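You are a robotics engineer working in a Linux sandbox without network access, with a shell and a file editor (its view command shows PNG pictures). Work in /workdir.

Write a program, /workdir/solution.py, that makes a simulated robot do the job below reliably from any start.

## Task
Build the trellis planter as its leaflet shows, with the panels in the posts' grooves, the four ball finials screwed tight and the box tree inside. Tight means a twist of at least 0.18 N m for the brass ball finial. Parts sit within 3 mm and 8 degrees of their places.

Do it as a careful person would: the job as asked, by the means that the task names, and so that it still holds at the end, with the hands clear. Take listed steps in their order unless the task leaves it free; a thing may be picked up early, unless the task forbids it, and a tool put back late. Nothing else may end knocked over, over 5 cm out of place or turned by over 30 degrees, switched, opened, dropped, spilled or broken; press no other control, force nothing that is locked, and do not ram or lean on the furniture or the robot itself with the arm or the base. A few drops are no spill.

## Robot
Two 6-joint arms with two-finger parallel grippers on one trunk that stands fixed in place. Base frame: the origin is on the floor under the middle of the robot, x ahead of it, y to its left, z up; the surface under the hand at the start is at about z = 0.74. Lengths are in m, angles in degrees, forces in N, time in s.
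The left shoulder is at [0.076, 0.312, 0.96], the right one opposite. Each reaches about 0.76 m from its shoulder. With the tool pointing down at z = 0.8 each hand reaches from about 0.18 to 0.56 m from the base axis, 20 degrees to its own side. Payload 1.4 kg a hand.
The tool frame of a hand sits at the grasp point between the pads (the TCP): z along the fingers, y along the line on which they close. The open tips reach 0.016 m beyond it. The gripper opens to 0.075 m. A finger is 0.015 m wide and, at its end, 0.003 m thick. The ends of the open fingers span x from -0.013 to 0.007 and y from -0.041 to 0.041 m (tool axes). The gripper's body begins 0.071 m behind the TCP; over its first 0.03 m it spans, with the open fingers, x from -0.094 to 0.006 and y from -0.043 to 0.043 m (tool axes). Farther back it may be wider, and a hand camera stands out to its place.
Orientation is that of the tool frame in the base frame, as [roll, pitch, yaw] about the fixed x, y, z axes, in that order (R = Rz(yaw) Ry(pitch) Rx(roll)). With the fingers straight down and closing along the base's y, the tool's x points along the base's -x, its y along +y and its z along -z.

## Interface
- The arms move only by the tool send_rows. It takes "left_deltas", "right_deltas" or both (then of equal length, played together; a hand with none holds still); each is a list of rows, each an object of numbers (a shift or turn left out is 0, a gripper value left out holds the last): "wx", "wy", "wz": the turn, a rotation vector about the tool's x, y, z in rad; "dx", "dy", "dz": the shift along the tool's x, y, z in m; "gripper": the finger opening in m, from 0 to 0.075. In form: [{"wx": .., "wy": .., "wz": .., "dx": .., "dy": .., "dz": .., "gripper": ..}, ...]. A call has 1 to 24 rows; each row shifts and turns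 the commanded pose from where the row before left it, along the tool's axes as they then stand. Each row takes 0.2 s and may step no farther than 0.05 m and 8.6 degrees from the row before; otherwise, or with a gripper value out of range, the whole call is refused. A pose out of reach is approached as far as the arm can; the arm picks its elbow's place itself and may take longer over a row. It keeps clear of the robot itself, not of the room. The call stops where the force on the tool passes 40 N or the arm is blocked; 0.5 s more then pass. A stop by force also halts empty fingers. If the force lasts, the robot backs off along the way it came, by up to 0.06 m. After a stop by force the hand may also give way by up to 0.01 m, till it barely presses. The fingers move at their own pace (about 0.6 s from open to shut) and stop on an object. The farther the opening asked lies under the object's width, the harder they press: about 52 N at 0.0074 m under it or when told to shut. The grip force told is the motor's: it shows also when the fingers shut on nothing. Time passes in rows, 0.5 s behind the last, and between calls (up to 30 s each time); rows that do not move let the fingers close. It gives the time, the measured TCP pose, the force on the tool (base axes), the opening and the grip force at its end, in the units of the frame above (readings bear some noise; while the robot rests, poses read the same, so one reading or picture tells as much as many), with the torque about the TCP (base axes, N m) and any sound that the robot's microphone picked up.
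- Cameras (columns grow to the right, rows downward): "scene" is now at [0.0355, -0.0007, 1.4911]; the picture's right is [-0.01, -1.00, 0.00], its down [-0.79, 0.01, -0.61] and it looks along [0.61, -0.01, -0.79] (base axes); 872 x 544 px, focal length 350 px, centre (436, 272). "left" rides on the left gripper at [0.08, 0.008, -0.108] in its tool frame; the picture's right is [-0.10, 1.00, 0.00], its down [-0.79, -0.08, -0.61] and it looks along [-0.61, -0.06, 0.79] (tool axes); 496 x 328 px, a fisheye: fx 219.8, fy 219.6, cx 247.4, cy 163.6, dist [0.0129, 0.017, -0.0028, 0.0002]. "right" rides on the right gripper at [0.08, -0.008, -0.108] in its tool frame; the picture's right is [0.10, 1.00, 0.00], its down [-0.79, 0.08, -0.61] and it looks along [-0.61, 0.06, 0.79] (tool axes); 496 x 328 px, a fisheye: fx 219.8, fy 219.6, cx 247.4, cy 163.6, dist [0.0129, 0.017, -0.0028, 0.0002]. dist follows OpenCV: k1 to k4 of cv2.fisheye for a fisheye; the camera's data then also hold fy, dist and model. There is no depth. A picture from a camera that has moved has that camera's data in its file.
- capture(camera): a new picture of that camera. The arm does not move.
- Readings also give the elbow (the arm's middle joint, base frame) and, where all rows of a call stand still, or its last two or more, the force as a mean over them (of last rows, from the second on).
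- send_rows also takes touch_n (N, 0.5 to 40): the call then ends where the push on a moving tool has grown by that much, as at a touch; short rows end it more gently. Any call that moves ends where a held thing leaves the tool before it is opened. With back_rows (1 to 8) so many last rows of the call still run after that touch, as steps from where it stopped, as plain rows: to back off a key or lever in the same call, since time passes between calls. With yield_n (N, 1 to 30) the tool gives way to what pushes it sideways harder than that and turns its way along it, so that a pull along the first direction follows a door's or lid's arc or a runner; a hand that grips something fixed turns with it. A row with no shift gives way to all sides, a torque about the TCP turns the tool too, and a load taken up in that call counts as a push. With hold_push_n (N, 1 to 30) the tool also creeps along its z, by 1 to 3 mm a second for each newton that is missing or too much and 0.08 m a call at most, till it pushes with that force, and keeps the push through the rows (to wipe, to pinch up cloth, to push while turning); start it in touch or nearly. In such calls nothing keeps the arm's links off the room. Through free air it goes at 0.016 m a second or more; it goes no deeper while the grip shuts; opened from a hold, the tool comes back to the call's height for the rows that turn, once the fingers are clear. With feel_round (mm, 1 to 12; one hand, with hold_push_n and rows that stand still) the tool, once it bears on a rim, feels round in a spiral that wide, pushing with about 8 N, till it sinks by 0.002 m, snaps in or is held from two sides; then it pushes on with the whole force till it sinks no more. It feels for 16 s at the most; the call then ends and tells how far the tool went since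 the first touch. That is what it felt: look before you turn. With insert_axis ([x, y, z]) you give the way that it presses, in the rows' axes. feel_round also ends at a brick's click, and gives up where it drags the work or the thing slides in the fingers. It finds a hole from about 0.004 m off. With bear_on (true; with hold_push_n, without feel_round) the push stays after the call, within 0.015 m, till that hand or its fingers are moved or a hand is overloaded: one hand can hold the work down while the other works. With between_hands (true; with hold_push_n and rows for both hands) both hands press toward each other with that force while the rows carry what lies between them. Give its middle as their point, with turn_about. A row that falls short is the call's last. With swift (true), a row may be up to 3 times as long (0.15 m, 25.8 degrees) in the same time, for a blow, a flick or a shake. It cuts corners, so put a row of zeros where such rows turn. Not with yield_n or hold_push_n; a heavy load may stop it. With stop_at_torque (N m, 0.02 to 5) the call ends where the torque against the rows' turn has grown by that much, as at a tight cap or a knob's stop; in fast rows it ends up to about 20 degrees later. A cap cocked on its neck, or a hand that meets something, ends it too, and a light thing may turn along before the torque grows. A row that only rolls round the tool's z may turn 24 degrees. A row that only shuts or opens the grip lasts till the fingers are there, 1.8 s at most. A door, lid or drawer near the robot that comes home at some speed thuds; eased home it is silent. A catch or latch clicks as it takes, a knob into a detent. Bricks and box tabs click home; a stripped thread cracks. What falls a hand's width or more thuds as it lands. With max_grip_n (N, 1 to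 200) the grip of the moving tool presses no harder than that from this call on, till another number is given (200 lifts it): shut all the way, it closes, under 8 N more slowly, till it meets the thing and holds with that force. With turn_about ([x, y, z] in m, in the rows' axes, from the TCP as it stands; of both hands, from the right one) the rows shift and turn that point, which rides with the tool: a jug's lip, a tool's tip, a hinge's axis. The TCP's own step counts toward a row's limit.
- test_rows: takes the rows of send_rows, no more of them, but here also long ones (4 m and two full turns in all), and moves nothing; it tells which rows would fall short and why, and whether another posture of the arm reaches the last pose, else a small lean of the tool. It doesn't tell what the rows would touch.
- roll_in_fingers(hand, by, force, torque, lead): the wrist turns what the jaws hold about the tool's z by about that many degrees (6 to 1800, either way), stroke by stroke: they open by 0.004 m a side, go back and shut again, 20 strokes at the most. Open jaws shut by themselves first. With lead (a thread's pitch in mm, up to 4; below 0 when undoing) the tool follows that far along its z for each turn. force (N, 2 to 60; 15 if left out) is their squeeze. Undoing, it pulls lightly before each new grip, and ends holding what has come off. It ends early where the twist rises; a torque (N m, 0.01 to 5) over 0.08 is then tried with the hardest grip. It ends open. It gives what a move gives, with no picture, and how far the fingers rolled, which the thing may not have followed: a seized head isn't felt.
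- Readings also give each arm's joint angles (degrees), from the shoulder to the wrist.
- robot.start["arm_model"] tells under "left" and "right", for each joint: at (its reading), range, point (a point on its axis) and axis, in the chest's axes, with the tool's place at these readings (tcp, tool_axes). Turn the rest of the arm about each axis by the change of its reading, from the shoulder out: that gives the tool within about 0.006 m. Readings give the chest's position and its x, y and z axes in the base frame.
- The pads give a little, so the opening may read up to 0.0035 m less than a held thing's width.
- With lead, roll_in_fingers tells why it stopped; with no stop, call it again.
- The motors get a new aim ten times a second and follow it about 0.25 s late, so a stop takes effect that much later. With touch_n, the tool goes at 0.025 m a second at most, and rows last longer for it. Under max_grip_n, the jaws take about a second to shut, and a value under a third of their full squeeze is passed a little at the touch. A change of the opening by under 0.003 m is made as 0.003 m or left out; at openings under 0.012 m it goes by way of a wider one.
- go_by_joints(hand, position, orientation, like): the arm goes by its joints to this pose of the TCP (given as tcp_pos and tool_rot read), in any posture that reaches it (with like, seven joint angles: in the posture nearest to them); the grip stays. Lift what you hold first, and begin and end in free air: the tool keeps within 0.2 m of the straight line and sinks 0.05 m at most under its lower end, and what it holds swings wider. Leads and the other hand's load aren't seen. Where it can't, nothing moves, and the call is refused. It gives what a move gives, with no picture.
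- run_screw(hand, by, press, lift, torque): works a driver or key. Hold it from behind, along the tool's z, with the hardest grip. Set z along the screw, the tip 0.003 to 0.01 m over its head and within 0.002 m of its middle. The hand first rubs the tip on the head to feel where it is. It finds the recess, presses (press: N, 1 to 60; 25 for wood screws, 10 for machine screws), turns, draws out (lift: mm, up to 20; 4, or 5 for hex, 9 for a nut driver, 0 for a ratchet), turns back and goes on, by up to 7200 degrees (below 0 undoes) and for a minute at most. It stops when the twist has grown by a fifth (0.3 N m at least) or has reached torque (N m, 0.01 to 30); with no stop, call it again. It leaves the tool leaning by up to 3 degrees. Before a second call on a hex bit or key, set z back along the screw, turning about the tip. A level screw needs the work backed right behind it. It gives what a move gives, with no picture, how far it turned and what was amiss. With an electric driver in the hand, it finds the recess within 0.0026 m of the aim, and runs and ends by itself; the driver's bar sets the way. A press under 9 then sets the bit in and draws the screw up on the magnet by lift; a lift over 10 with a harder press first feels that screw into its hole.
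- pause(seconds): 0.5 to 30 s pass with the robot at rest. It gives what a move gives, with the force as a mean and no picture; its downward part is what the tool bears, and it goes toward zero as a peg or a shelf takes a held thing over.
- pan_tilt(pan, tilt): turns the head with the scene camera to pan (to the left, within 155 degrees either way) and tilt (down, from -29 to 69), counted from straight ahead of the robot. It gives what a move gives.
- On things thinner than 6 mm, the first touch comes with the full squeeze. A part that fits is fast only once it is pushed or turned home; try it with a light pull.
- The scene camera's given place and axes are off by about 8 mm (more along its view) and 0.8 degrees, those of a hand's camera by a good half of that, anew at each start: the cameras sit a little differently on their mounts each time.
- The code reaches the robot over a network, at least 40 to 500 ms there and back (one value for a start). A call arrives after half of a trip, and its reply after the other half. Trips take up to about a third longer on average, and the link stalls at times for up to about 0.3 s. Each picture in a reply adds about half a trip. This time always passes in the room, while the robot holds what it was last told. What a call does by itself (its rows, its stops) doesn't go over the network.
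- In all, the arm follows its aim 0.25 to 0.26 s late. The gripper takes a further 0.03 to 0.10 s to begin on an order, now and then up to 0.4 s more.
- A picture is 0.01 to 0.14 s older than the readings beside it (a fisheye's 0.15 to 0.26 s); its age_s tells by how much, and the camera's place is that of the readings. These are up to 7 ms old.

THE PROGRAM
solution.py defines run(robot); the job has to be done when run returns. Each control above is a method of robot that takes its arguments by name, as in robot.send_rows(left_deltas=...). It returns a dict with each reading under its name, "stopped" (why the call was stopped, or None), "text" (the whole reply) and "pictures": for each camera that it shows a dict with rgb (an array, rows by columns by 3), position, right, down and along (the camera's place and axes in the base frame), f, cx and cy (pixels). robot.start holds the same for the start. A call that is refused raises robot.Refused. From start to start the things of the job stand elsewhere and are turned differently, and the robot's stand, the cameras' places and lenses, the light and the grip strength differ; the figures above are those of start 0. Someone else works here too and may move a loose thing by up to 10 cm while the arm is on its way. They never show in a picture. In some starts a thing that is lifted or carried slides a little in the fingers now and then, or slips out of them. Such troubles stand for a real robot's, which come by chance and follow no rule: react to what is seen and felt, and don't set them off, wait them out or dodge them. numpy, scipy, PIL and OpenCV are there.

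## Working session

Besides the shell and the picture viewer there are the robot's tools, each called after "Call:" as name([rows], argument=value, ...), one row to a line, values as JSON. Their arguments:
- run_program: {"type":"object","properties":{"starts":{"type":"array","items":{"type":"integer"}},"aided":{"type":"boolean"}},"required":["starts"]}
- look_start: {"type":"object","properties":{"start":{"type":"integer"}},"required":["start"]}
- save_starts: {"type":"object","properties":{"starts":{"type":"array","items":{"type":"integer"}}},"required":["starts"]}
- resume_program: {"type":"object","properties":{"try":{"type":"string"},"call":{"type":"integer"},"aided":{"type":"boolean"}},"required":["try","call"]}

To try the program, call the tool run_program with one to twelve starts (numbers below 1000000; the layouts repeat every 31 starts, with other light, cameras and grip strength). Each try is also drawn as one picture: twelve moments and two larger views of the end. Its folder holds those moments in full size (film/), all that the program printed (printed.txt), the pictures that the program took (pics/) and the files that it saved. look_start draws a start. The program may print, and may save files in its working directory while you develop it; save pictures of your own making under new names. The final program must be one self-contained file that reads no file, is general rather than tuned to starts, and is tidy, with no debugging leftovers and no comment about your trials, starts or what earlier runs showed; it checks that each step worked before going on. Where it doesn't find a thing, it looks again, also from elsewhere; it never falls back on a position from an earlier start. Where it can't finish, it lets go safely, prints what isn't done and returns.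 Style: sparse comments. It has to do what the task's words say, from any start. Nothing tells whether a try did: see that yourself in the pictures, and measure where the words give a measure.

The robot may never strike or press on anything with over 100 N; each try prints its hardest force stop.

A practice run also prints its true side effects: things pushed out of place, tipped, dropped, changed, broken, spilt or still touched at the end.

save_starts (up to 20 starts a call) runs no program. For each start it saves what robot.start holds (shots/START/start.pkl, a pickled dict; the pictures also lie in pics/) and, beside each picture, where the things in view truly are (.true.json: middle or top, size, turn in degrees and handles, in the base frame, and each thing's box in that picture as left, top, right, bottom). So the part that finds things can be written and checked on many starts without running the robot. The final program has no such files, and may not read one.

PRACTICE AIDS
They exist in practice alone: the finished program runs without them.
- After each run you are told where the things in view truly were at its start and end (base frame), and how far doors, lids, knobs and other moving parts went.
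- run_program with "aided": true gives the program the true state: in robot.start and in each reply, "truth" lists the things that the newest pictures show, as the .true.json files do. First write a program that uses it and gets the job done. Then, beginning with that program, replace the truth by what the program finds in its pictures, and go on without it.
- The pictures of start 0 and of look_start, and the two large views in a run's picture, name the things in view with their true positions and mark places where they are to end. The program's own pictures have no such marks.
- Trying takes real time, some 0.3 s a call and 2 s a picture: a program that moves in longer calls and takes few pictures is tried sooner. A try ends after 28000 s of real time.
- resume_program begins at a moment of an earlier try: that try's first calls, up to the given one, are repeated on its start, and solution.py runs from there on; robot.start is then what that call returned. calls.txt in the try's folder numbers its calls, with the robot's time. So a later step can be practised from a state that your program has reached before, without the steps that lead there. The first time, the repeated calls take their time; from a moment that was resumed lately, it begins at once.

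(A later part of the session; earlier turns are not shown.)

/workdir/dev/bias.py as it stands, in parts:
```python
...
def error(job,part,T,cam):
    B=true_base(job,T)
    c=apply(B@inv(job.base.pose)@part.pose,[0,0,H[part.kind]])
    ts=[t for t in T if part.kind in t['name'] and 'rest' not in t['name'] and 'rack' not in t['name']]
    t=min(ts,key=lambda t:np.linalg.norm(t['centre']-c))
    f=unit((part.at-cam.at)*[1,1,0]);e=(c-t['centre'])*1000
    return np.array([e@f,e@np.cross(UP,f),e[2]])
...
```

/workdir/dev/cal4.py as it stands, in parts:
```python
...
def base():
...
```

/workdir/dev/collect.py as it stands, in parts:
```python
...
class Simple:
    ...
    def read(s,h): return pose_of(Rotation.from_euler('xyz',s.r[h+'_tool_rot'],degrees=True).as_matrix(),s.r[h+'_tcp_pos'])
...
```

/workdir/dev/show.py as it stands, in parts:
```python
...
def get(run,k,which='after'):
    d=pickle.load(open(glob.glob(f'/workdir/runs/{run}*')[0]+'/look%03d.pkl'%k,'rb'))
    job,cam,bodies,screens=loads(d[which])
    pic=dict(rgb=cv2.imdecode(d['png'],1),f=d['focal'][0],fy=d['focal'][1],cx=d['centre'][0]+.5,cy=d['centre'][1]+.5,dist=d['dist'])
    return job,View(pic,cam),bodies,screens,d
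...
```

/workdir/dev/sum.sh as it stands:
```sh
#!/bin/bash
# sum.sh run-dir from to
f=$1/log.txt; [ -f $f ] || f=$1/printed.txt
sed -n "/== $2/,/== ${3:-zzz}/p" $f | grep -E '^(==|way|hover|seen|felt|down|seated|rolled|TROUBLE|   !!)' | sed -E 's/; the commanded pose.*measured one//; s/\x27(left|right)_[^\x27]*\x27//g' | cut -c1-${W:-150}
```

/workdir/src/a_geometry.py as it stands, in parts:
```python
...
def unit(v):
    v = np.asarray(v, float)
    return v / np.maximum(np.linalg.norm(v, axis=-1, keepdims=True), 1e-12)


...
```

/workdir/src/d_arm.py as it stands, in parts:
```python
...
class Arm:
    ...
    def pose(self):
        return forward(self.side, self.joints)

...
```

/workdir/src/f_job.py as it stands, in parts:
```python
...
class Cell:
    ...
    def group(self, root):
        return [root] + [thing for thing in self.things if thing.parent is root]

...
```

```bash
cd /workdir && cat dev/dv2.py dev/bias.py; sed -n '/== finial 1/,/== finial 2/p' runs/024_start42/printed.txt | cut -c1-220; du -sh runs/024_start42
```

```text
import glob,pickle,json,sys,os,gzip,io
import cv2,numpy as np
def load(names,dev=True):
    g={'__name__':'sol'}
    for f in sorted(glob.glob('/workdir/src/*.py')):
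        if os.path.basename(f)[0] in names: exec(compile(open(f).read(),f,'exec'),g)
    if dev: exec(compile(open('/workdir/dev/common.py').read(),'common','exec'),g)
    g.pop('__name__')
    return g
def mosaic(ims, cols, out=None):
    h=max(i.shape[0] for i in ims); w=max(i.shape[1] for i in ims)
    rows=(len(ims)+cols-1)//cols
    M=np.zeros((rows*h,cols*w,3),np.uint8)
    for k,i in enumerate(ims):
        M[(k//cols)*h:(k//cols)*h+i.shape[0],(k%cols)*w:(k%cols)*w+i.shape[1]]=i
    if out: cv2.imwrite(out,M)
    return M
def truth(st):
    th={}
    for t in json.load(open(f'/workdir/shots/{st}/pics/000_scene.true.json'))['things']: th.setdefault(t['name'],[]).append(t)
    return th
np.set_printoptions(suppress=True,linewidth=190,precision=2)
"""bias.py run.. : error of the held part against the base, at every look that has both (forward, left, up in mm)"""
from show import *
H={'post':.043,'panel':.0425,'rim':.005,'finial':.0165,'tree':.0975,'base':.0665}
def true_base(job,T):
    b=[t for t in T if t['name']=='slate base']
    if not b: return None
    y=yaw_of(job.base.pose)
    return standing(*b[0]['centre'][:2],TABLE,y+wrap(b[0]['yaw']-y,90))
def error(job,part,T,cam):
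    B=true_base(job,T)
    c=apply(B@inv(job.base.pose)@part.pose,[0,0,H[part.kind]])
    ts=[t for t in T if part.kind in t['name'] and 'rest' not in t['name'] and 'rack' not in t['name']]
    t=min(ts,key=lambda t:np.linalg.norm(t['centre']-c))
    f=unit((part.at-cam.at)*[1,1,0]);e=(c-t['centre'])*1000
    return np.array([e@f,e@np.cross(UP,f),e[2]])
def pairs(run):
    fs=sorted(glob.glob(glob.glob(f'/workdir/runs/{run}*')[0]+'/look*.pkl'));prev=None
    for f in fs:
        d=pickle.load(open(f,'rb'));k=int(f[-7:-4])
        if prev and 'base' in prev[1]['kinds'] and d['kinds'] in H and d['kinds']!='base' and np.array_equal(d['png'],prev[1]['png']): yield prev[0],k
        prev=k,d
if __name__=='__main__':
  for run in sys.argv[1:]:
    out={}
    for a,b in pairs(run):
        job,v,bodies,screens,d=get(run,b)
        try: out.setdefault(d['kinds'],[]).append((b,error(job,bodies[0],d['truth'],v.camera)))
        except Exception as e: pass
    for kind,l in out.items():
        print(run,kind,' '.join('%d(%.1f,%.1f,%.1f)'%(k,*e) for k,e in l[1::2]))
== finial 1 call 385
plan 3.863465099076748
   look 279 call 387 finial 0.67 moved [-3.7  0.3 -0.3] [-0.   0.1 -0. ] (0.2s)
   look 280 call 387 finial 0.67 moved [0. 0. 0.] [0. 0. 0.] (0.2s)
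   look 281 call 389 finial 0.68 moved [1.  0.6 0.4] [-0.  -0.1  0. ] (0.2s)
   look 282 call 389 finial 0.69 moved [0. 0. 0.] [0. 0. 0.] (0.2s)
   look 283 call 391 finial 0.65 moved [-0.   0.2  0. ] [-0. -0.  0.] (0.2s)
   look 284 call 391 finial 0.65 moved [0. 0. 0.] [0. 0. 0.] (0.2s)
   look 285 call 395 finial 0.63 moved [ 0.3 -0.3  0.3] [ 0. -0. -0.] (0.2s)
   look 286 call 395 finial 0.63 moved [0. 0. 0.] [0. 0. 0.] (0.2s)
   look 287 call 395 finial 0.61 moved [0. 0. 0.] [0. 0. 0.] (0.2s)
   look 288 call 399 base+panel+post+rim 0.66 moved [3.6 1.2 1.7] [ 0.2 -0.3 -0.3] (0.8s)
   look 289 call 399 base+panel+post+rim 0.66 moved [0. 0. 0.] [0. 0. 0.] (0.8s)
   look 290 call 399 finial 0.67 moved [ 0.4  0.1 -0.7] [ 0.  -0.1  0. ] (0.1s)
   look 291 call 399 finial 0.68 moved [0. 0. 0.] [0. 0. 0.] (0.1s)
   look 292 call 399 finial 0.71 moved [0. 0. 0.] [0. 0. 0.] (0.2s)
   look 293 call 401 base+panel+post+rim 0.69 moved [-0.9  0.9 -0.1] [-0.   0.   0.2] (0.8s)
   look 294 call 401 base+panel+post+rim 0.69 moved [0. 0. 0.] [0. 0. 0.] (0.8s)
   look 295 call 401 finial 0.74 moved [ 0.3  0.  -0.2] [-0. -0.  0.] (0.1s)
   look 296 call 401 finial 0.73 moved [0. 0. 0.] [0. 0. 0.] (0.1s)
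   look 297 call 401 finial 0.75 moved [0. 0. 0.] [0. 0. 0.] (0.2s)
hover 0.0 0.0 [-1.0 0.0 14.5 | 0.0 0.2 -0.2] TRUE [ 55.   56.  141.5] yaw 6 tilt 1
   !! 403 send_rows None ['the right tool went since the first touch: [-0.0001, 0.0, -0.0003]']
   look 298 call 405 base+panel+post+rim 0.64 moved [-0.4 -0.1 -0.7] [-0.1  0.1 -0. ] (0.8s)
   look 299 call 405 base+panel+post+rim 0.64 moved [0. 0. 0.] [0. 0. 0.] (0.8s)
   look 300 call 405 finial 0.64 moved [ 0.1  0.  -0.2] [0.  0.1 0. ] (0.1s)
   look 301 call 405 finial 0.64 moved [0. 0. 0.] [0. 0. 0.] (0.1s)
   look 302 call 405 finial 0.69 moved [0. 0. 0.] [0. 0. 0.] (0.2s)
felt False [-0.3 -1.0 0.8 | -0.3 -1.5 -0.8] TRUE [ 56.   57.  127.5] yaw 6 tilt 0
   look 303 call 409 base+finial+panel+post+rim 0.68 moved [-0.3 -0.4 -0.8] [-0.1  0.1 -0. ] (0.8s)
   look 304 call 409 base+finial+panel+post+rim 0.68 moved [0. 0. 0.] [0. 0. 0.] (1.0s)
seated finial 0.58 [0.0 -0.5 -0.1 | 0.0 -0.0 0.0] TRUE [ 56.   57.  127.5] yaw 6 tilt 0
== finial 2 call 409
375M	runs/024_start42
```

```bash
cd /workdir && cat > dev/t5.py <<'E'
"""vision error of held part vs base for all looks with both: mean per insertion"""
from bias import *
import re
for run in sys.argv[1:]:
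    txt=open(f'/workdir/runs/{run}/printed.txt').read().split('\n')
    step=None;last=None;acc={}
    for l in txt:
        if l.startswith('== '): step=' '.join(l.split()[1:3])
        m=re.match(r'   look (\d+)',l)
        if m: last=int(m.group(1))
        if l.startswith(('hover','felt','seen')) and step.startswith(os.environ.get('K','finial')):
            job,v,bodies,screens,d=get(run,last)
            arm=[a for a in job.arms.values() if a.held][0]
            try: e=error(job,arm.held,d['truth'],v.camera)
            except Exception: continue
            s=unit(arm.held.at-v.camera.at)
            acc.setdefault(step,[]).append((l[:4],e,np.degrees(np.arccos(-s[2])),arm.side,(arm.held.at-job.base.at)[:2]*1000,np.degrees(np.arccos(-arm.pose[2,2]))))
    for s,l in acc.items():
        E=np.array([x[1] for x in l])
        print(run[-2:],s,len(l),'err',E.mean(0),'sd',E.std(0),'sight %.0f lean %.0f'%(l[0][2],l[0][5]),l[0][3],l[0][4].round())
E
cd dev && python t5.py 024_start{32,35,36,38,39,41,42,43}
```

```text
32 finial 1 2 err [-0.8  -0.37  1.43] sd [0.18 0.02 0.13] sight 34 lean 0 right [-54. -54.]
32 finial 2 2 err [0.08 0.   2.02] sd [0.24 0.45 0.24] sight 32 lean 1 right [ 56. -56.]
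32 finial 3 6 err [0.04 0.54 1.51] sd [0.59 0.22 0.24] sight 45 lean 13 right [57. 53.]
32 finial 4 4 err [-1.24 -0.38  1.87] sd [0.46 0.14 0.54] sight 44 lean 12 right [-53.  56.]
35 finial 1 2 err [-0.6 -0.1  2.7] sd [0.31 0.06 0.21] sight 43 lean 13 right [-53.  57.]
35 finial 2 2 err [-1.35 -0.47  2.06] sd [0.19 0.44 0.37] sight 31 lean 1 right [-58. -53.]
35 finial 3 2 err [-1.65 -0.68  1.88] sd [0.62 0.06 0.47] sight 43 lean 13 right [58. 54.]
35 finial 4 14 err [-1.12 -0.79  0.79] sd [0.51 0.31 0.54] sight 44 lean 14 right [ 55. -59.]
36 finial 1 2 err [-1.35 -0.34  2.46] sd [0.51 0.33 0.07] sight 44 lean 14 right [52. 59.]
36 finial 2 4 err [-0.67  0.33  2.49] sd [0.64 0.19 0.6 ] sight 45 lean 14 right [-59.  54.]
36 finial 3 6 err [-1.91  0.54  2.8 ] sd [0.3  0.3  0.36] sight 31 lean 0 right [-52. -58.]
36 finial 4 2 err [-2.   -0.38  1.83] sd [0.66 0.16 0.12] sight 44 lean 15 right [ 60. -52.]
38 finial 1 4 err [ 0.86 -0.82  0.96] sd [0.35 0.2  0.53] sight 31 lean 0 right [-60. -50.]
38 finial 2 2 err [-0.3  -0.28  1.77] sd [0.35 0.12 0.26] sight 31 lean 1 right [ 51. -60.]
38 finial 3 4 err [-0.95 -0.48  1.61] sd [0.66 0.46 0.33] sight 43 lean 14 right [62. 48.]
38 finial 4 4 err [-0.74 -0.93  1.48] sd [0.27 0.53 0.52] sight 44 lean 15 right [-46.  62.]
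39 finial 1 2 err [-1.65 -0.73  0.37] sd [0.03 0.06 0.04] sight 45 lean 14 right [-49.  62.]
39 finial 2 6 err [-1.92 -1.35 -0.02] sd [0.37 0.37 0.4 ] sight 31 lean 0 right [-61. -49.]
39 finial 3 2 err [ 0.34 -1.25 -0.49] sd [0.06 0.   0.02] sight 31 lean 1 right [ 50. -62.]
39 finial 4 4 err [ 0.12 -0.64 -0.72] sd [0.28 0.15 0.31] sight 44 lean 15 right [63. 49.]
41 finial 1 24 err [-1.9  -2.52  2.11] sd [0.35 0.25 0.71] sight 33 lean 1 right [-53. -58.]
42 finial 1 2 err [-1.74 -0.47  0.84] sd [0.15 0.22 0.1 ] sight 45 lean 14 right [ 56. -56.]
42 finial 2 14 err [-1.59  0.08  1.82] sd [0.44 0.33 0.74] sight 31 lean 0 right [-55. -56.]
42 finial 3 2 err [-1.56 -0.23  1.79] sd [0.14 0.01 0.19] sight 44 lean 13 right [57. 59.]
42 finial 4 10 err [-0.49 -0.03  0.69] sd [0.82 0.17 0.36] sight 44 lean 12 right [-57.  56.]
43 finial 1 2 err [-1.72 -0.92  1.47] sd [0.2  0.26 0.14] sight 30 lean 0 right [-60. -49.]
43 finial 2 14 err [-0.73 -0.98  1.47] sd [0.65 0.32 0.41] sight 42 lean 15 right [-49.  63.]
43 finial 3 2 err [-1.29 -1.18  2.  ] sd [0.37 0.22 0.22] sight 29 lean 0 right [ 51. -62.]
43 finial 4 14 err [-0.3  -1.46  1.67] sd [0.5  0.29 0.56] sight 42 lean 14 right [64. 49.]
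```

```bash
cd /workdir && for s in 32 36 42; do echo $s; W=260 dev/sum.sh runs/024_start$s 'screw 1' 'tree' | sed -E "s/the (left|right) tool went//" | head -24; done
```

```text
32
== screw 1 call 497
   !! 503 roll_in_fingers None ['fingers rolled: 1000.0', 'strokes: 7']
rolled 1000.0 False 0.1267527257404736 TRUE [ 56.  -57.  125.5] yaw -2 tilt 0
   !! 512 roll_in_fingers None ['fingers rolled: 1000.0', 'strokes: 7']
rolled 1000.0 False 0.12543499719937964 TRUE [ 56.  -57.  122.5] yaw 12 tilt 0
   !! 520 roll_in_fingers the twist at the wrist rose to the torque asked for ['fingers rolled: 212.0', 'strokes: 4', 'stopped: the twist at the wrist rose to the torque asked for']
rolled 212.0 True 0.12576524916535103 TRUE [ 56.  -57.  121.5] yaw 35 tilt 0
   !! 529 roll_in_fingers the twist at the wrist rose to the torque asked for ['fingers rolled: 0.0', 'strokes: 2', 'stopped: the twist at the wrist rose to the torque asked for']
rolled 0.0 True 0.12524443433295038 TRUE [ 56.  -57.  121.5] yaw 33 tilt 0
   !! 537 roll_in_fingers the twist at the wrist rose to the torque asked for ['fingers rolled: 3.0', 'strokes: 2', 'stopped: the twist at the wrist rose to the torque asked for']
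rolled 3.0 True 0.1254895145789004 TRUE [ 56.  -57.  121.5] yaw 32 tilt 0
   !! 545 roll_in_fingers the twist at the wrist rose to the torque asked for ['fingers rolled: 3.0', 'strokes: 2', 'stopped: the twist at the wrist rose to the torque asked for']
rolled 3.0 True 0.1255788182403065 TRUE [ 56.  -57.  121.5] yaw 32 tilt 0
TROUBLE screw 1 the finial does not come tight call 549
   !! 562 roll_in_fingers the twist at the wrist rose to the torque asked for ['fingers rolled: 3.0', 'strokes: 2', 'stopped: the twist at the wrist rose to the torque asked for']
rolled 3.0 True 0.12616251369985765 TRUE [ 56.  -57.  121.5] yaw 31 tilt 0
   !! 570 roll_in_fingers the twist at the wrist rose to the torque asked for ['fingers rolled: 3.0', 'strokes: 2', 'stopped: the twist at the wrist rose to the torque asked for']
rolled 3.0 True 0.12610249603470144 TRUE [ 56.  -57.  121.5] yaw 31 tilt 0
   !! 578 roll_in_fingers the twist at the wrist rose to the torque asked for ['fingers rolled: 3.0', 'strokes: 2', 'stopped: the twist at the wrist rose to the torque asked for']
rolled 3.0 True 0.12608586627206222 TRUE [ 56.  -57.  121.5] yaw 31 tilt 0
   !! 586 roll_in_fingers the twist at the wrist rose to the torque asked for ['fingers rolled: 3.0', 'strokes: 2', 'stopped: the twist at the wrist rose to the torque asked for']
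rolled 3.0 True 0.12628525028370877 TRUE [ 56.  -57.  121.5] yaw 31 tilt 0
   !! 594 roll_in_fingers the twist at the wrist rose to the torque asked for ['fingers rolled: 3.0', 'strokes: 2', 'stopped: the twist at the wrist rose to the torque asked for']
rolled 3.0 True 0.12622580452500334 TRUE [ 56.  -57.  121.5] yaw 31 tilt 0
36
== screw 1 call 497
   !! 503 roll_in_fingers None ['fingers rolled: 716.0', 'strokes: 7']
rolled 716.0 False 0.12902888875260618 TRUE [ 56.1 -56.  125.5] yaw -43 tilt 0
   !! 511 roll_in_fingers None ['fingers rolled: 613.0', 'strokes: 6']
rolled 613.0 False 0.12784310590845044 TRUE [ 56.1 -56.  124.5] yaw 36 tilt 0
   !! 519 roll_in_fingers None ['fingers rolled: 742.0', 'strokes: 7']
rolled 742.0 False 0.12588623403363666 TRUE [ 56.1 -56.  121.5] yaw 2 tilt 0
   !! 527 roll_in_fingers the twist at the wrist rose to the torque asked for ['fingers rolled: 37.0', 'strokes: 2', 'stopped: the twist at the wrist rose to the torque asked for']
rolled 37.0 True 0.1259610937957006 TRUE [ 57.1 -56.  121.5] yaw -34 tilt 0
   !! 535 roll_in_fingers the twist at the wrist rose to the torque asked for ['fingers rolled: 4.0', 'strokes: 2', 'stopped: the twist at the wrist rose to the torque asked for']
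rolled 4.0 True 0.12609018348643974 TRUE [ 57.1 -56.  121.5] yaw -35 tilt 0
   !! 543 roll_in_fingers the twist at the wrist rose to the torque asked for ['fingers rolled: 3.0', 'strokes: 2', 'stopped: the twist at the wrist rose to the torque asked for']
rolled 3.0 True 0.12606049211929052 TRUE [ 57.1 -56.  121.5] yaw -36 tilt 0
TROUBLE screw 1 the finial does not come tight call 547
   !! 559 roll_in_fingers the twist at the wrist rose to the torque asked for ['fingers rolled: 4.0', 'strokes: 2', 'stopped: the twist at the wrist rose to the torque asked for']
rolled 4.0 True 0.1260036609203728 TRUE [ 57.1 -56.  121.5] yaw -36 tilt 0
   !! 567 roll_in_fingers the twist at the wrist rose to the torque asked for ['fingers rolled: 3.0', 'strokes: 2', 'stopped: the twist at the wrist rose to the torque asked for']
rolled 3.0 True 0.12608253422524665 TRUE [ 56.1 -57.  121.5] yaw -37 tilt 0
   !! 575 roll_in_fingers the twist at the wrist rose to the torque asked for ['fingers rolled: 3.0', 'strokes: 2', 'stopped: the twist at the wrist rose to the torque asked for']
rolled 3.0 True 0.12597849235729397 TRUE [ 56.1 -57.  121.5] yaw -38 tilt 0
   !! 583 roll_in_fingers the twist at the wrist rose to the torque asked for ['fingers rolled: 3.0', 'strokes: 2', 'stopped: the twist at the wrist rose to the torque asked for']
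rolled 3.0 True 0.1256034693467226 TRUE [ 55.1 -57.  121.5] yaw -38 tilt 0
   !! 591 roll_in_fingers the twist at the wrist rose to the torque asked for ['fingers rolled: 3.0', 'strokes: 2', 'stopped: the twist at the wrist rose to the torque asked for']
rolled 3.0 True 0.12575415620962072 TRUE [ 55.1 -57.  121.5] yaw -38 tilt 0
42
== screw 1 call 569
   !! 575 roll_in_fingers None ['fingers rolled: 1000.0', 'strokes: 7']
rolled 1000.0 False 0.1262695689560226 TRUE [ 56.  -55.  125.5] yaw -1 tilt 0
   !! 583 roll_in_fingers None ['fingers rolled: 1000.0', 'strokes: 7']
rolled 1000.0 False 0.12347035623109237 TRUE [ 56.  -55.  122.5] yaw 1 tilt 0
   !! 591 roll_in_fingers the twist at the wrist rose to the torque asked for ['fingers rolled: 211.0', 'strokes: 5', 'stopped: the twist at the wrist rose to the torque asked for']
rolled 211.0 True 0.12241537540563238 TRUE [ 57.  -55.  121.5] yaw 39 tilt 0
== screw 2 call 595
   !! 602 roll_in_fingers None ['fingers rolled: 427.0', 'strokes: 4']
rolled 427.0 False 0.12806287640463943 TRUE [ 56.   57.  126.5] yaw 36 tilt 0
   !! 611 roll_in_fingers None ['fingers rolled: 820.0', 'strokes: 6']
rolled 820.0 False 0.12632092304649692 TRUE [ 56.   57.  124.5] yaw 40 tilt 0
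   !! 620 roll_in_fingers None ['fingers rolled: 522.0', 'strokes: 6']
rolled 522.0 False 0.12460162220760711 TRUE [ 56.   57.  123.5] yaw -16 tilt 0
   !! 629 roll_in_fingers the twist at the wrist rose to the torque asked for ['fingers rolled: 417.0', 'strokes: 5', 'stopped: the twist at the wrist rose to the torque asked for']
rolled 417.0 True 0.12380625779608218 TRUE [ 56.   57.  121.5] yaw -19 tilt 0
== screw 3 call 633
   !! 640 roll_in_fingers None ['fingers rolled: 1000.0', 'strokes: 7']
rolled 1000.0 False 0.1258537054009152 TRUE [-55.  -56.  125.5] yaw 9 tilt 0
   !! 648 roll_in_fingers None ['fingers rolled: 716.0', 'strokes: 7']
rolled 716.0 False 0.12394160644921237 TRUE [-55.  -56.  123.5] yaw -12 tilt 0
   !! 656 roll_in_fingers the twist at the wrist rose to the torque asked for ['fingers rolled: 533.0', 'strokes: 6', 'stopped: the twist at the wrist rose to the torque asked for']
rolled 533.0 True 0.12281585410644645 TRUE [-56.  -56.  121.5] yaw 41 tilt 0
== screw 4 call 660
```

```bash
cd /workdir && for s in 38 42 35; do echo $s; sed -n '/== tree/,$p' runs/024_start$s/printed.txt | grep -v 'moved \[0. 0. 0.\]' | cut -c1-170 | head -32; done
```

```text
38
== tree call 593
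plan 0.2885627760998256
   look 420 call 597 tree 0.79 moved [-2.5 -5.6 -2.4] [-0.4  0.3 -0.1] (0.2s)
   look 422 call 599 tree 0.75 moved [-1.3  3.  -0. ] [-0.1  0.   0.1] (0.2s)
   look 424 call 601 tree 0.72 moved [-0.1 -1.6 -0.3] [-0.1  0.   0. ] (0.2s)
   look 426 call 605 tree 0.64 moved [-0.1  0.4 -0.6] [ 0.2 -0.1 -0. ] (0.3s)
   look 429 call 609 base+finial+panel+post+rim 0.81 moved [1.9 6.3 3. ] [ 0.6 -0.2 -0.3] (0.8s)
   look 431 call 609 tree 0.59 moved [ 0.2 -0.  -0. ] [-0.  -0.1 -0. ] (0.2s)
   look 434 call 611 base+finial+panel+post+rim 0.81 moved [2.4 1.9 1.2] [ 0.3 -0.1 -0.6] (0.9s)
   look 436 call 611 tree 0.60 moved [-0.1 -0.   0. ] [-0. -0. -0.] (0.1s)
hover 0.0 0.0 [1.6 0.5 33.1 | -0.1 -0.4 0.5] TRUE [-2.1  0.7 58.5] yaw 35 tilt 1
   look 439 call 613 base+finial+panel+post+rim 0.78 moved [0.2 0.7 0. ] [ 0.1 -0.1  0.2] (0.9s)
   look 441 call 613 tree 0.54 moved [-0.2 -0.   0.2] [0. 0. 0.] (0.1s)
seen [1.8 0.4 12.9 | 0.0 -0.4 -0.2] TRUE [-2.2  1.7 37.5] yaw 35 tilt 1
down [1.3 0.8 3.2 | 0.1 -0.2 0.1]
   look 444 call 620 base+finial+panel+post+rim+tree 0.76 moved [-1.  -1.5 -1.4] [-0.2  0.1 -0.1] (1.0s)
seated tree 0.73 [-2.5 -0.3 1.2 | 0.1 -0.0 0.0] TRUE [ 1.1 -0.9 26.5] yaw 35 tilt 0
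== park call 620
== end call 621
left errors [-0.713  0.413  0.129  3.069  1.407 -0.892] friction [0.393 1.153 0.805 0.64  0.654 0.648] sag [-0.014 -0.091 -0.21   0.039  0.039  0.047]
right errors [0.466 0.109 0.733 1.644 0.019 3.054] friction [0.485 1.073 1.031 0.767 0.682 0.706] sag [ 0.01   0.03  -0.339  0.298 -0.011  0.01 ]
==========================================================================================================================================================================
reached park troubles None
42
== tree call 686
plan 0.0
   look 584 call 691 tree 0.69 moved [ 1.3 -3.   0.3] [-0.2 -0.  -0.1] (0.2s)
   look 586 call 693 tree 0.66 moved [0.2 3.2 0.6] [ 0.  -0.   0.1] (0.2s)
   look 588 call 695 tree 0.63 moved [-0.2 -2.  -0. ] [-0.1  0.   0. ] (0.2s)
   look 590 call 700 tree 0.60 moved [0.  1.5 0.3] [ 0.5  0.  -0. ] (0.2s)
   look 593 call 704 base+finial+panel+post+rim 0.85 moved [3.3 3.8 1.7] [ 0.3 -0.2 -0.5] (0.8s)
   look 594 call 704 tree 0.62 moved [ 0.4  0.  -0.1] [-0.  -0.1 -0. ] (0.2s)
   look 597 call 706 base+finial+panel+post+rim 0.76 moved [2.5 0.8 2.3] [ 0.4 -0.1 -0.5] (0.9s)
   look 599 call 706 tree 0.60 moved [-0.2 -0.1  0.2] [-0. -0. -0.] (0.1s)
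hover 0.0 0.0 [3.2 3.1 31.2 | 0.1 -0.1 0.5] TRUE [-6.  -1.  55.5] yaw 40 tilt 0
   look 602 call 708 base+finial+panel+post+rim 0.80 moved [-2.2  2.6  0.4] [0.2 0.1 0.6] (0.9s)
   look 604 call 708 tree 0.62 moved [-0.2 -0.   0.3] [-0. -0.  0.] (0.2s)
seen [1.2 -2.1 11.3 | -0.0 -0.2 -0.6] TRUE [-1.   2.  35.5] yaw 39 tilt 0
down [0.3 0.3 1.8 | 0.1 0.0 0.2]
   look 607 call 714 base+finial+panel+post+rim+tree 0.77 moved [-0.2 -1.7 -1.9] [-0.2  0.2 -0.4] (1.0s)
seated tree 0.80 [-0.7 0.4 2.4 | 0.0 -0.1 0.0] TRUE [-2.  -1.  26.5] yaw 40 tilt 0
== park call 714
== end call 715
left errors [-0.009  0.107 -0.234  0.349  0.96  -2.267] friction [0.511 1.207 0.914 0.607 0.734 0.787] sag [ 0.045 -0.208 -0.09  -0.131  0.01   0.169]
right errors [ 1.176  0.427 -0.683 -0.086  2.333  2.379] friction [0.491 1.059 0.994 0.806 0.736 0.625] sag [-0.028 -0.202  0.088  0.063 -0.044 -0.03 ]
==========================================================================================================================================================================
reached park troubles None
35
== tree call 653
plan 4.0
   look 474 call 657 tree 0.76 moved [ 2.  -1.2  1.7] [ 0.1 -0.2 -0.1] (0.2s)
   look 476 call 659 tree 0.64 moved [-0.3  5.6  0.8] [ 0.2 -0.   0.1] (0.2s)
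   look 478 call 661 tree 0.58 moved [ 0.9 -3.9  0.5] [-0.1 -0.  -0.1] (0.2s)
   look 480 call 666 tree 0.57 moved [-2.6  4.2  0.5] [ 1.3  0.7 -0.1] (0.2s)
TROUBLE tree the base is not where it was call 670
Traceback (most recent call last):
  File "solution.py", line 1275, in insert
    self.look(arm, target)
    ~~~~~~~~~^^^^^^^^^^^^^
  File "solution.py", line 1115, in look
    self.track(arm, view, root, self.group(root), ON_TABLE)
    ~~~~~~~~~~^^^^^^^^^^^^^^^^^^^^^^^^^^^^^^^^^^^^^^^^^^^^^
  File "solution.py", line 1109, in track
    raise Trouble(f'the {bodies[0].kind} is not where it was')
<run_path>.Trouble: the base is not where it was
gaps [0.0451, 0.0526] truth [('ate base', [0.327, 0.027, 0.807], -93.0, 0), ('ner post', [0.274, 0.086, 0.809], -93.0, 0), ('is panel', [0.384, 0.024, 0.808], -93.0, 0), 
Traceback (most recent call last):
  File "solution.py", line 1679, in run
    try: step();break
         ~~~~^^
  File "solution.py", line 1565, in set_tree
    self.insert(arm, self.base, seat, 0.02, above=lift - 0.03)
    ~~~~~~~~~~~^^^^^^^^^^^^^^^^^^^^^^^^^^^^^^^^^^^^^^^^^^^^^^^
  File "solution.py", line 1275, in insert
    self.look(arm, target)
    ~~~~~~~~~^^^^^^^^^^^^^
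  File "solution.py", line 1115, in look
    self.track(arm, view, root, self.group(root), ON_TABLE)
    ~~~~~~~~~~^^^^^^^^^^^^^^^^^^^^^^^^^^^^^^^^^^^^^^^^^^^^^
  File "solution.py", line 1109, in track
```

```bash
cd /workdir && ls runs/024_start38 | grep -v look | head -40; ls runs/024_start38/pics | tail -8; ls runs/024_start38/film
```

```text
calls.txt
film
film.png
moves.pkl
pics
printed.txt
solution.py
state_base.bin
state_end.bin
state_finial1.bin
state_finial2.bin
state_finial3.bin
state_finial4.bin
state_panel1.bin
state_panel2.bin
state_panel3.bin
state_panel4.bin
state_park.bin
state_post1.bin
state_post2.bin
state_post3.bin
state_post4.bin
state_prepare.bin
state_rim.bin
state_screw1.bin
state_screw2.bin
state_screw3.bin
state_screw4.bin
state_tree.bin
678_right.json
678_right.png
680_right.json
680_right.png
682_right.json
682_right.png
689_right.json
689_right.png
00_0s.png
01_47s.png
02_112s.png
03_184s.png
04_289s.png
05_453s.png
06_698s.png
07_864s.png
08_1086s.png
09_1385s.png
10_1862s.png
11_2261s.png
```

```bash
cd /workdir/dev && python show.py 024_start38 420 424 429 436 441 444 -s 1.3 -c 2
```

```text
(no output)
```

View /workdir/v/a.png

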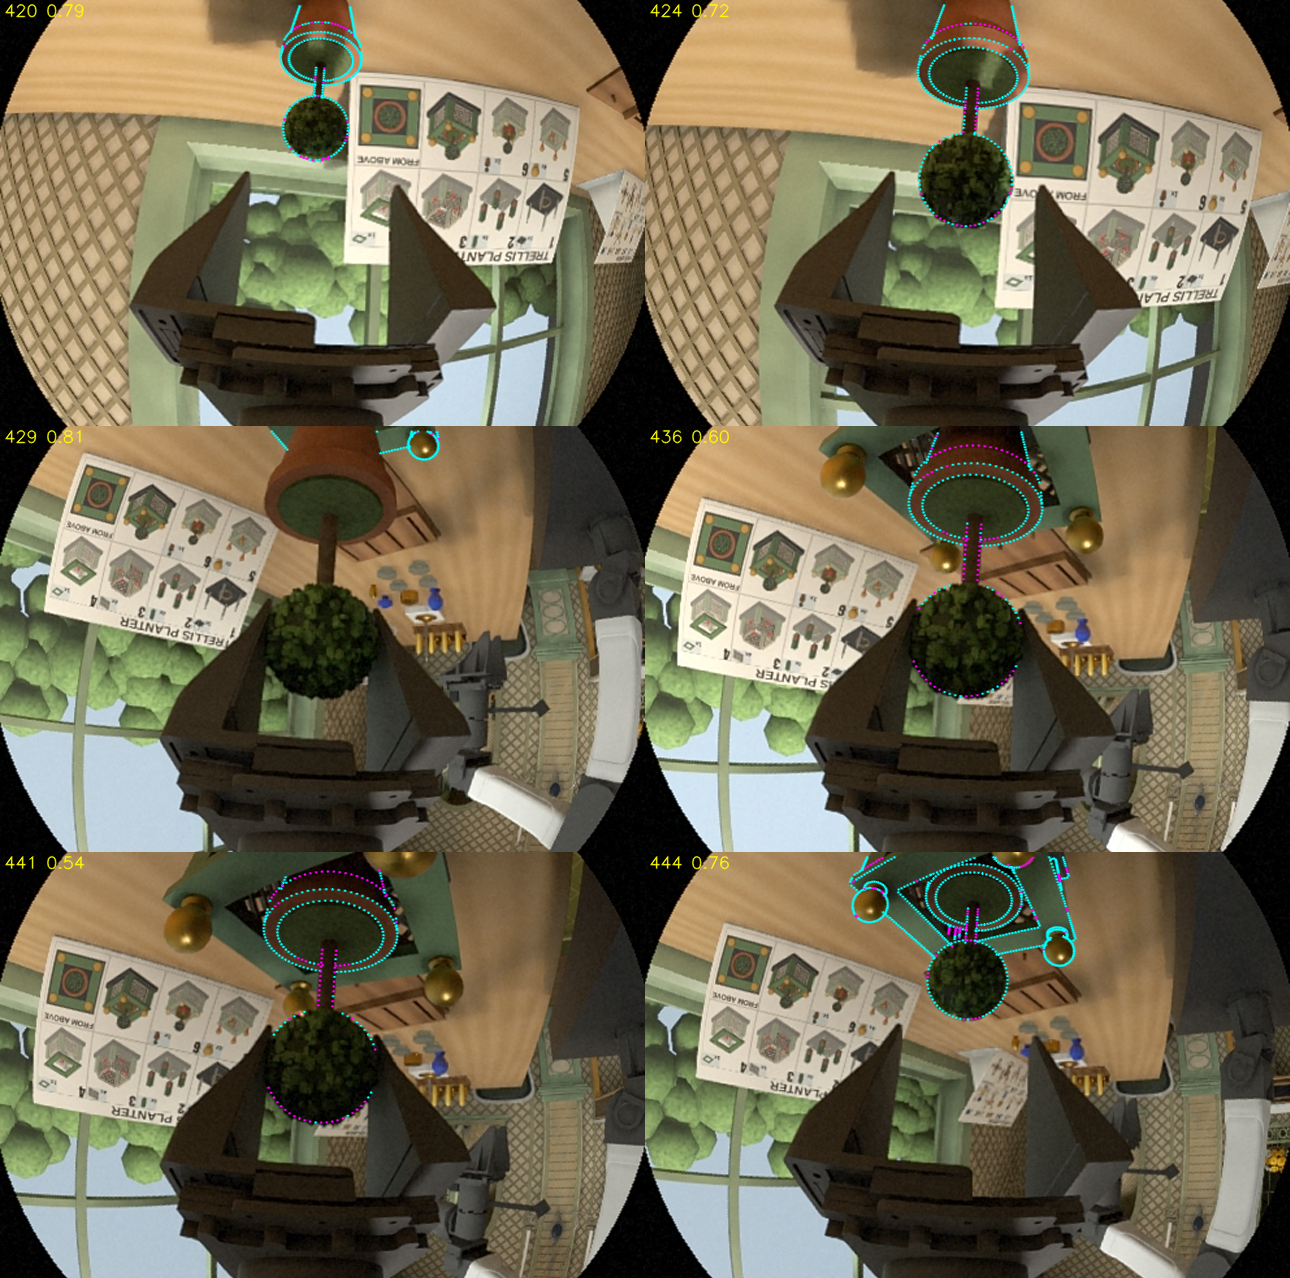

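```bash
cd /workdir && grep -n TROUBLE runs/024_start37/printed.txt; awk '/^== panel/{buf=""} {buf=buf"\n"$0} /TROUBLE/{print buf; exit}' runs/024_start37/printed.txt | grep -v 'moved \[0. 0. 0.\]' | cut -c1-170 | head -50;  awk '/^== post/{buf=""} {buf=buf"\n"$0} /TROUBLE/{print buf; exit}' runs/024_start33/printed.txt | grep -v 'moved \[0. 0. 0.\]' | cut -c1-250 | head -30; sed -n 1,400p runs/024_start33/calls.txt | tail -12 | cut -c1-200
```

```text
292:TROUBLE panel 2 a pose is out of reach call 315

== panel 2 call 263
plan 2.042633843360659
way left [-5.7 0.0 81.2 | 180.0 10.0 180.0] [0.0 -56.0 26.0 | 0.0 0.0 0.0]
   look 164 call 266 panel+rack 0.91 moved [ 0.2  3.6 -0. ] [ 0.2 -0.   0.2] (0.5s)
   look 165 call 268 panel+rack 0.92 moved [0.3 0.5 0.8] [ 0.1 -0.1  0. ] (0.4s)
   look 166 call 270 panel+rack 0.92 moved [-0.   0.7 -0.1] [ 0.   0.  -0.1] (0.4s)
   look 167 call 274 panel 0.90 moved [-4.4  0.6 -0.2] [ 0.1  2.3 -0.6] (0.2s)
   look 168 call 279 base+panel+post 0.82 moved [-2.  -2.1 -0.3] [-0.4  0.4 -0. ] (0.7s)
   look 170 call 279 panel 0.66 moved [-0.2  0.   0.2] [0. 0. 0.] (0.2s)
   look 171 call 279 panel 0.77 moved [-5.   0.  -0.8] [ 0.   2.8 -0. ] (0.2s)
   look 173 call 281 base+panel+post 0.81 moved [-0.1 -0.5  0.2] [-0.2  0.1 -0.1] (0.6s)
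hover 0.0 0.0 [-4.0 1.5 94.3 | 0.6 0.9 0.2] TRUE [ 56.    1.9 119.5] yaw 0 tilt 4
   look 175 call 283 base+panel+post 0.81 moved [ 1.6 -0.9  0.6] [-0.2 -0.1  0.2] (0.7s)
seen [-4.0 2.0 83.1 | 0.6 0.5 -0.2] TRUE [ 55.    1.9 108.5] yaw 0 tilt 5
   look 177 call 285 base+panel+post 0.82 moved [-1.6  0.7 -0.4] [0.  0.2 0. ] (0.7s)
   look 179 call 285 panel 0.72 moved [-1.2  0.  -0.1] [ 0.   0.6 -0. ] (0.1s)
   look 180 call 285 panel 0.78 moved [-1.7  0.  -0.3] [ 0.   0.9 -0. ] (0.2s)
   look 182 call 287 base+panel+post 0.83 moved [-0.2 -0.7 -0.5] [-0.   0.1 -0.2] (0.7s)
hover 1.3 0.0 [-4.3 3.2 100.9 | 0.4 0.7 -0.0] TRUE [ 53.9   2.8 126.5] yaw 0 tilt 5
   look 184 call 289 base+panel+post 0.82 moved [ 0.4 -0.9 -0.5] [-0.1  0.   0.3] (0.7s)
seen [-4.3 5.4 82.8 | 0.8 0.7 -0.4] TRUE [ 51.9   2.7 108.5] yaw 0 tilt 5
   look 186 call 291 base+panel+post 0.81 moved [-0.9  0.8  0.3] [-0.   0.1 -0.1] (0.6s)
   look 188 call 291 panel 0.69 moved [-0.6  0.   0. ] [ 0.   0.3 -0. ] (0.1s)
   look 191 call 293 base+panel+post 0.83 moved [-0.3 -0.7 -0.2] [-0.1  0.1 -0.2] (0.7s)
hover -1.3 0.0 [-1.6 1.4 102.2 | 0.2 -0.3 0.1] TRUE [ 54.8   4.9 127.5] yaw 0 tilt 6
   look 193 call 295 base+panel+post 0.80 moved [ 0.8  1.4 -1. ] [0.1 0.1 0.5] (0.8s)
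seen [-10.9 1.9 93.4 | 0.3 0.5 -1.2] TRUE [ 55.    1.9 121.5] yaw -1 tilt 14
   look 195 call 297 base+panel+post 0.81 moved [-0.4 -0.4  0.2] [-0.1 -0.  -0.2] (0.7s)
   look 197 call 297 panel 0.61 moved [ 0.4 -0.1 -0. ] [-0.1 -0.3 -0. ] (0.2s)
   look 198 call 297 panel 0.70 moved [4.9 0.  0.5] [-0.  -4.7 -0. ] (0.2s)
   look 199 call 297 panel 0.85 moved [22.9 -0.6  5.8] [ -0.5 -15.1   0.3] (0.2s)
   look 200 call 299 base+panel+post 0.84 moved [-4.5 -2.2 -0.1] [-0.1  0.4 -0.3] (0.8s)
hover 0.0 0.0 [14.6 -2.4 108.5 | -1.1 -3.2 0.4] TRUE [ 57.4  13.  131.5] yaw 0 tilt 3
   look 201 call 301 base+panel+post 0.82 moved [ 1.4  0.9 -0.3] [0.  0.1 0.3] (0.7s)
seen [-1.3 -2.1 97.5 | -1.2 -1.3 -0.3] TRUE [ 57.8   5.  122.5] yaw 0 tilt 14
   look 203 call 303 base+panel+post 0.82 moved [-0.1  0.4  0.7] [-0.  0. -0.] (0.7s)
   look 205 call 303 panel 0.52 moved [-0.4 -0.2 -1.2] [-0.1  0.4 -0.1] (0.2s)
   look 206 call 303 panel 0.86 moved [-2.3 -0.1  1. ] [-0.1 -1.  -0.2] (0.2s)
   look 207 call 305 base+panel+post 0.83 moved [-0.6 -0.3 -0.1] [-0.  -0.  -0.1] (0.7s)
hover 2.6 0.0 [-2.8 -1.3 102.3 | -0.5 0.8 -0.3] TRUE [ 57.6   9.  125.5] yaw 0 tilt 11
   look 209 call 307 base+panel+post 0.82 moved [ 1.3 -0.2 -0.8] [-0.  -0.  -0.1] (0.7s)
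seen [-5.9 -1.7 98.7 | -1.6 0.3 0.1] TRUE [ 56.7   7.  122.5] yaw 0 tilt 14
   look 211 call 309 base+panel+post 0.82 moved [-1.8  0.2  0.6] [-0.   0.1  0. ] (0.7s)
   look 213 call 309 panel 0.76 moved [-0.2 -0.  -1. ] [-0.  -0.1 -0.1] (0.2s)
   look 214 call 309 panel 0.80 moved [ 6.1 -0.3 -1. ] [-0.1 -3.8  0. ] (0.2s)
   look 215 call 311 base+panel+post 0.83 moved [-1.4  0.8 -0.1] [0.1 0.1 0.1] (0.7s)
hover 0.0 1.3 [0.8 -2.7 101.3 | -1.0 -0.6 -0.2] TRUE [ 57.6  10.  124.5] yaw 0 tilt 12
   look 217 call 313 base+panel+post 0.83 moved [ 1.6 -0.1 -0.5] [-0.  -0.  -0.1] (0.7s)
seen [-3.4 -2.7 97.3 | -1.7 -0.5 0.1] TRUE [ 57.7   8.  122.5] yaw 0 tilt 15

== post 2 call 105
plan 3.4000000000000004
way left [0.0 3.0 78.5 | 180.0 10.0 90.0] [-56.0 -56.0 26.0 | 0.0 0.0 0.0] 0.002
   look 69 call 108 panel+post+rack 0.87 moved [ 0.2  1.5 -0.7] [ 0.2 -0.   0. ] (0.7s)
   look 70 call 110 panel+post+rack 0.86 moved [ 0.9 -0.6  0.8] [ 0.  -0.3 -0. ] (0.7s)
   look 71 call 112 panel+post+rack 0.83 moved [ 0.2  0.2 -0.4] [0.  0.  0.1] (0.7s)
   look 72 call 116 post 0.63 moved [-0.3 -0.1  0.2] [0.7 0.2 0.1] (0.2s)
   !! 117 send_rows stopped in row 11 (left hand): the held thing left the tool; the commanded pose is now the measured one ['heard: thud', 'stopped in row 11 (left hand): the held thing left the tool; the commanded pose is now the measured one']
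TROUBLE post 2 the arm was stopped on its way call 118
110 202.1 s capture
111 205.1 s send_rows
112 205.2 s capture
113 208.4 s send_rows
114 209.4 s send_rows
115 211.9 s send_rows
116 212.0 s capture
117 215.4 s send_rows
118 216.2 s go_by_joints
119 216.3 s capture
120 216.5 s capture
121 216.7 s capture
```

```bash
cd /workdir/dev && python show.py 024_start37 166 167 170 171 180 199 -s 3 -b 170,0,330,250 -c 3
```

```text
(no output)
```

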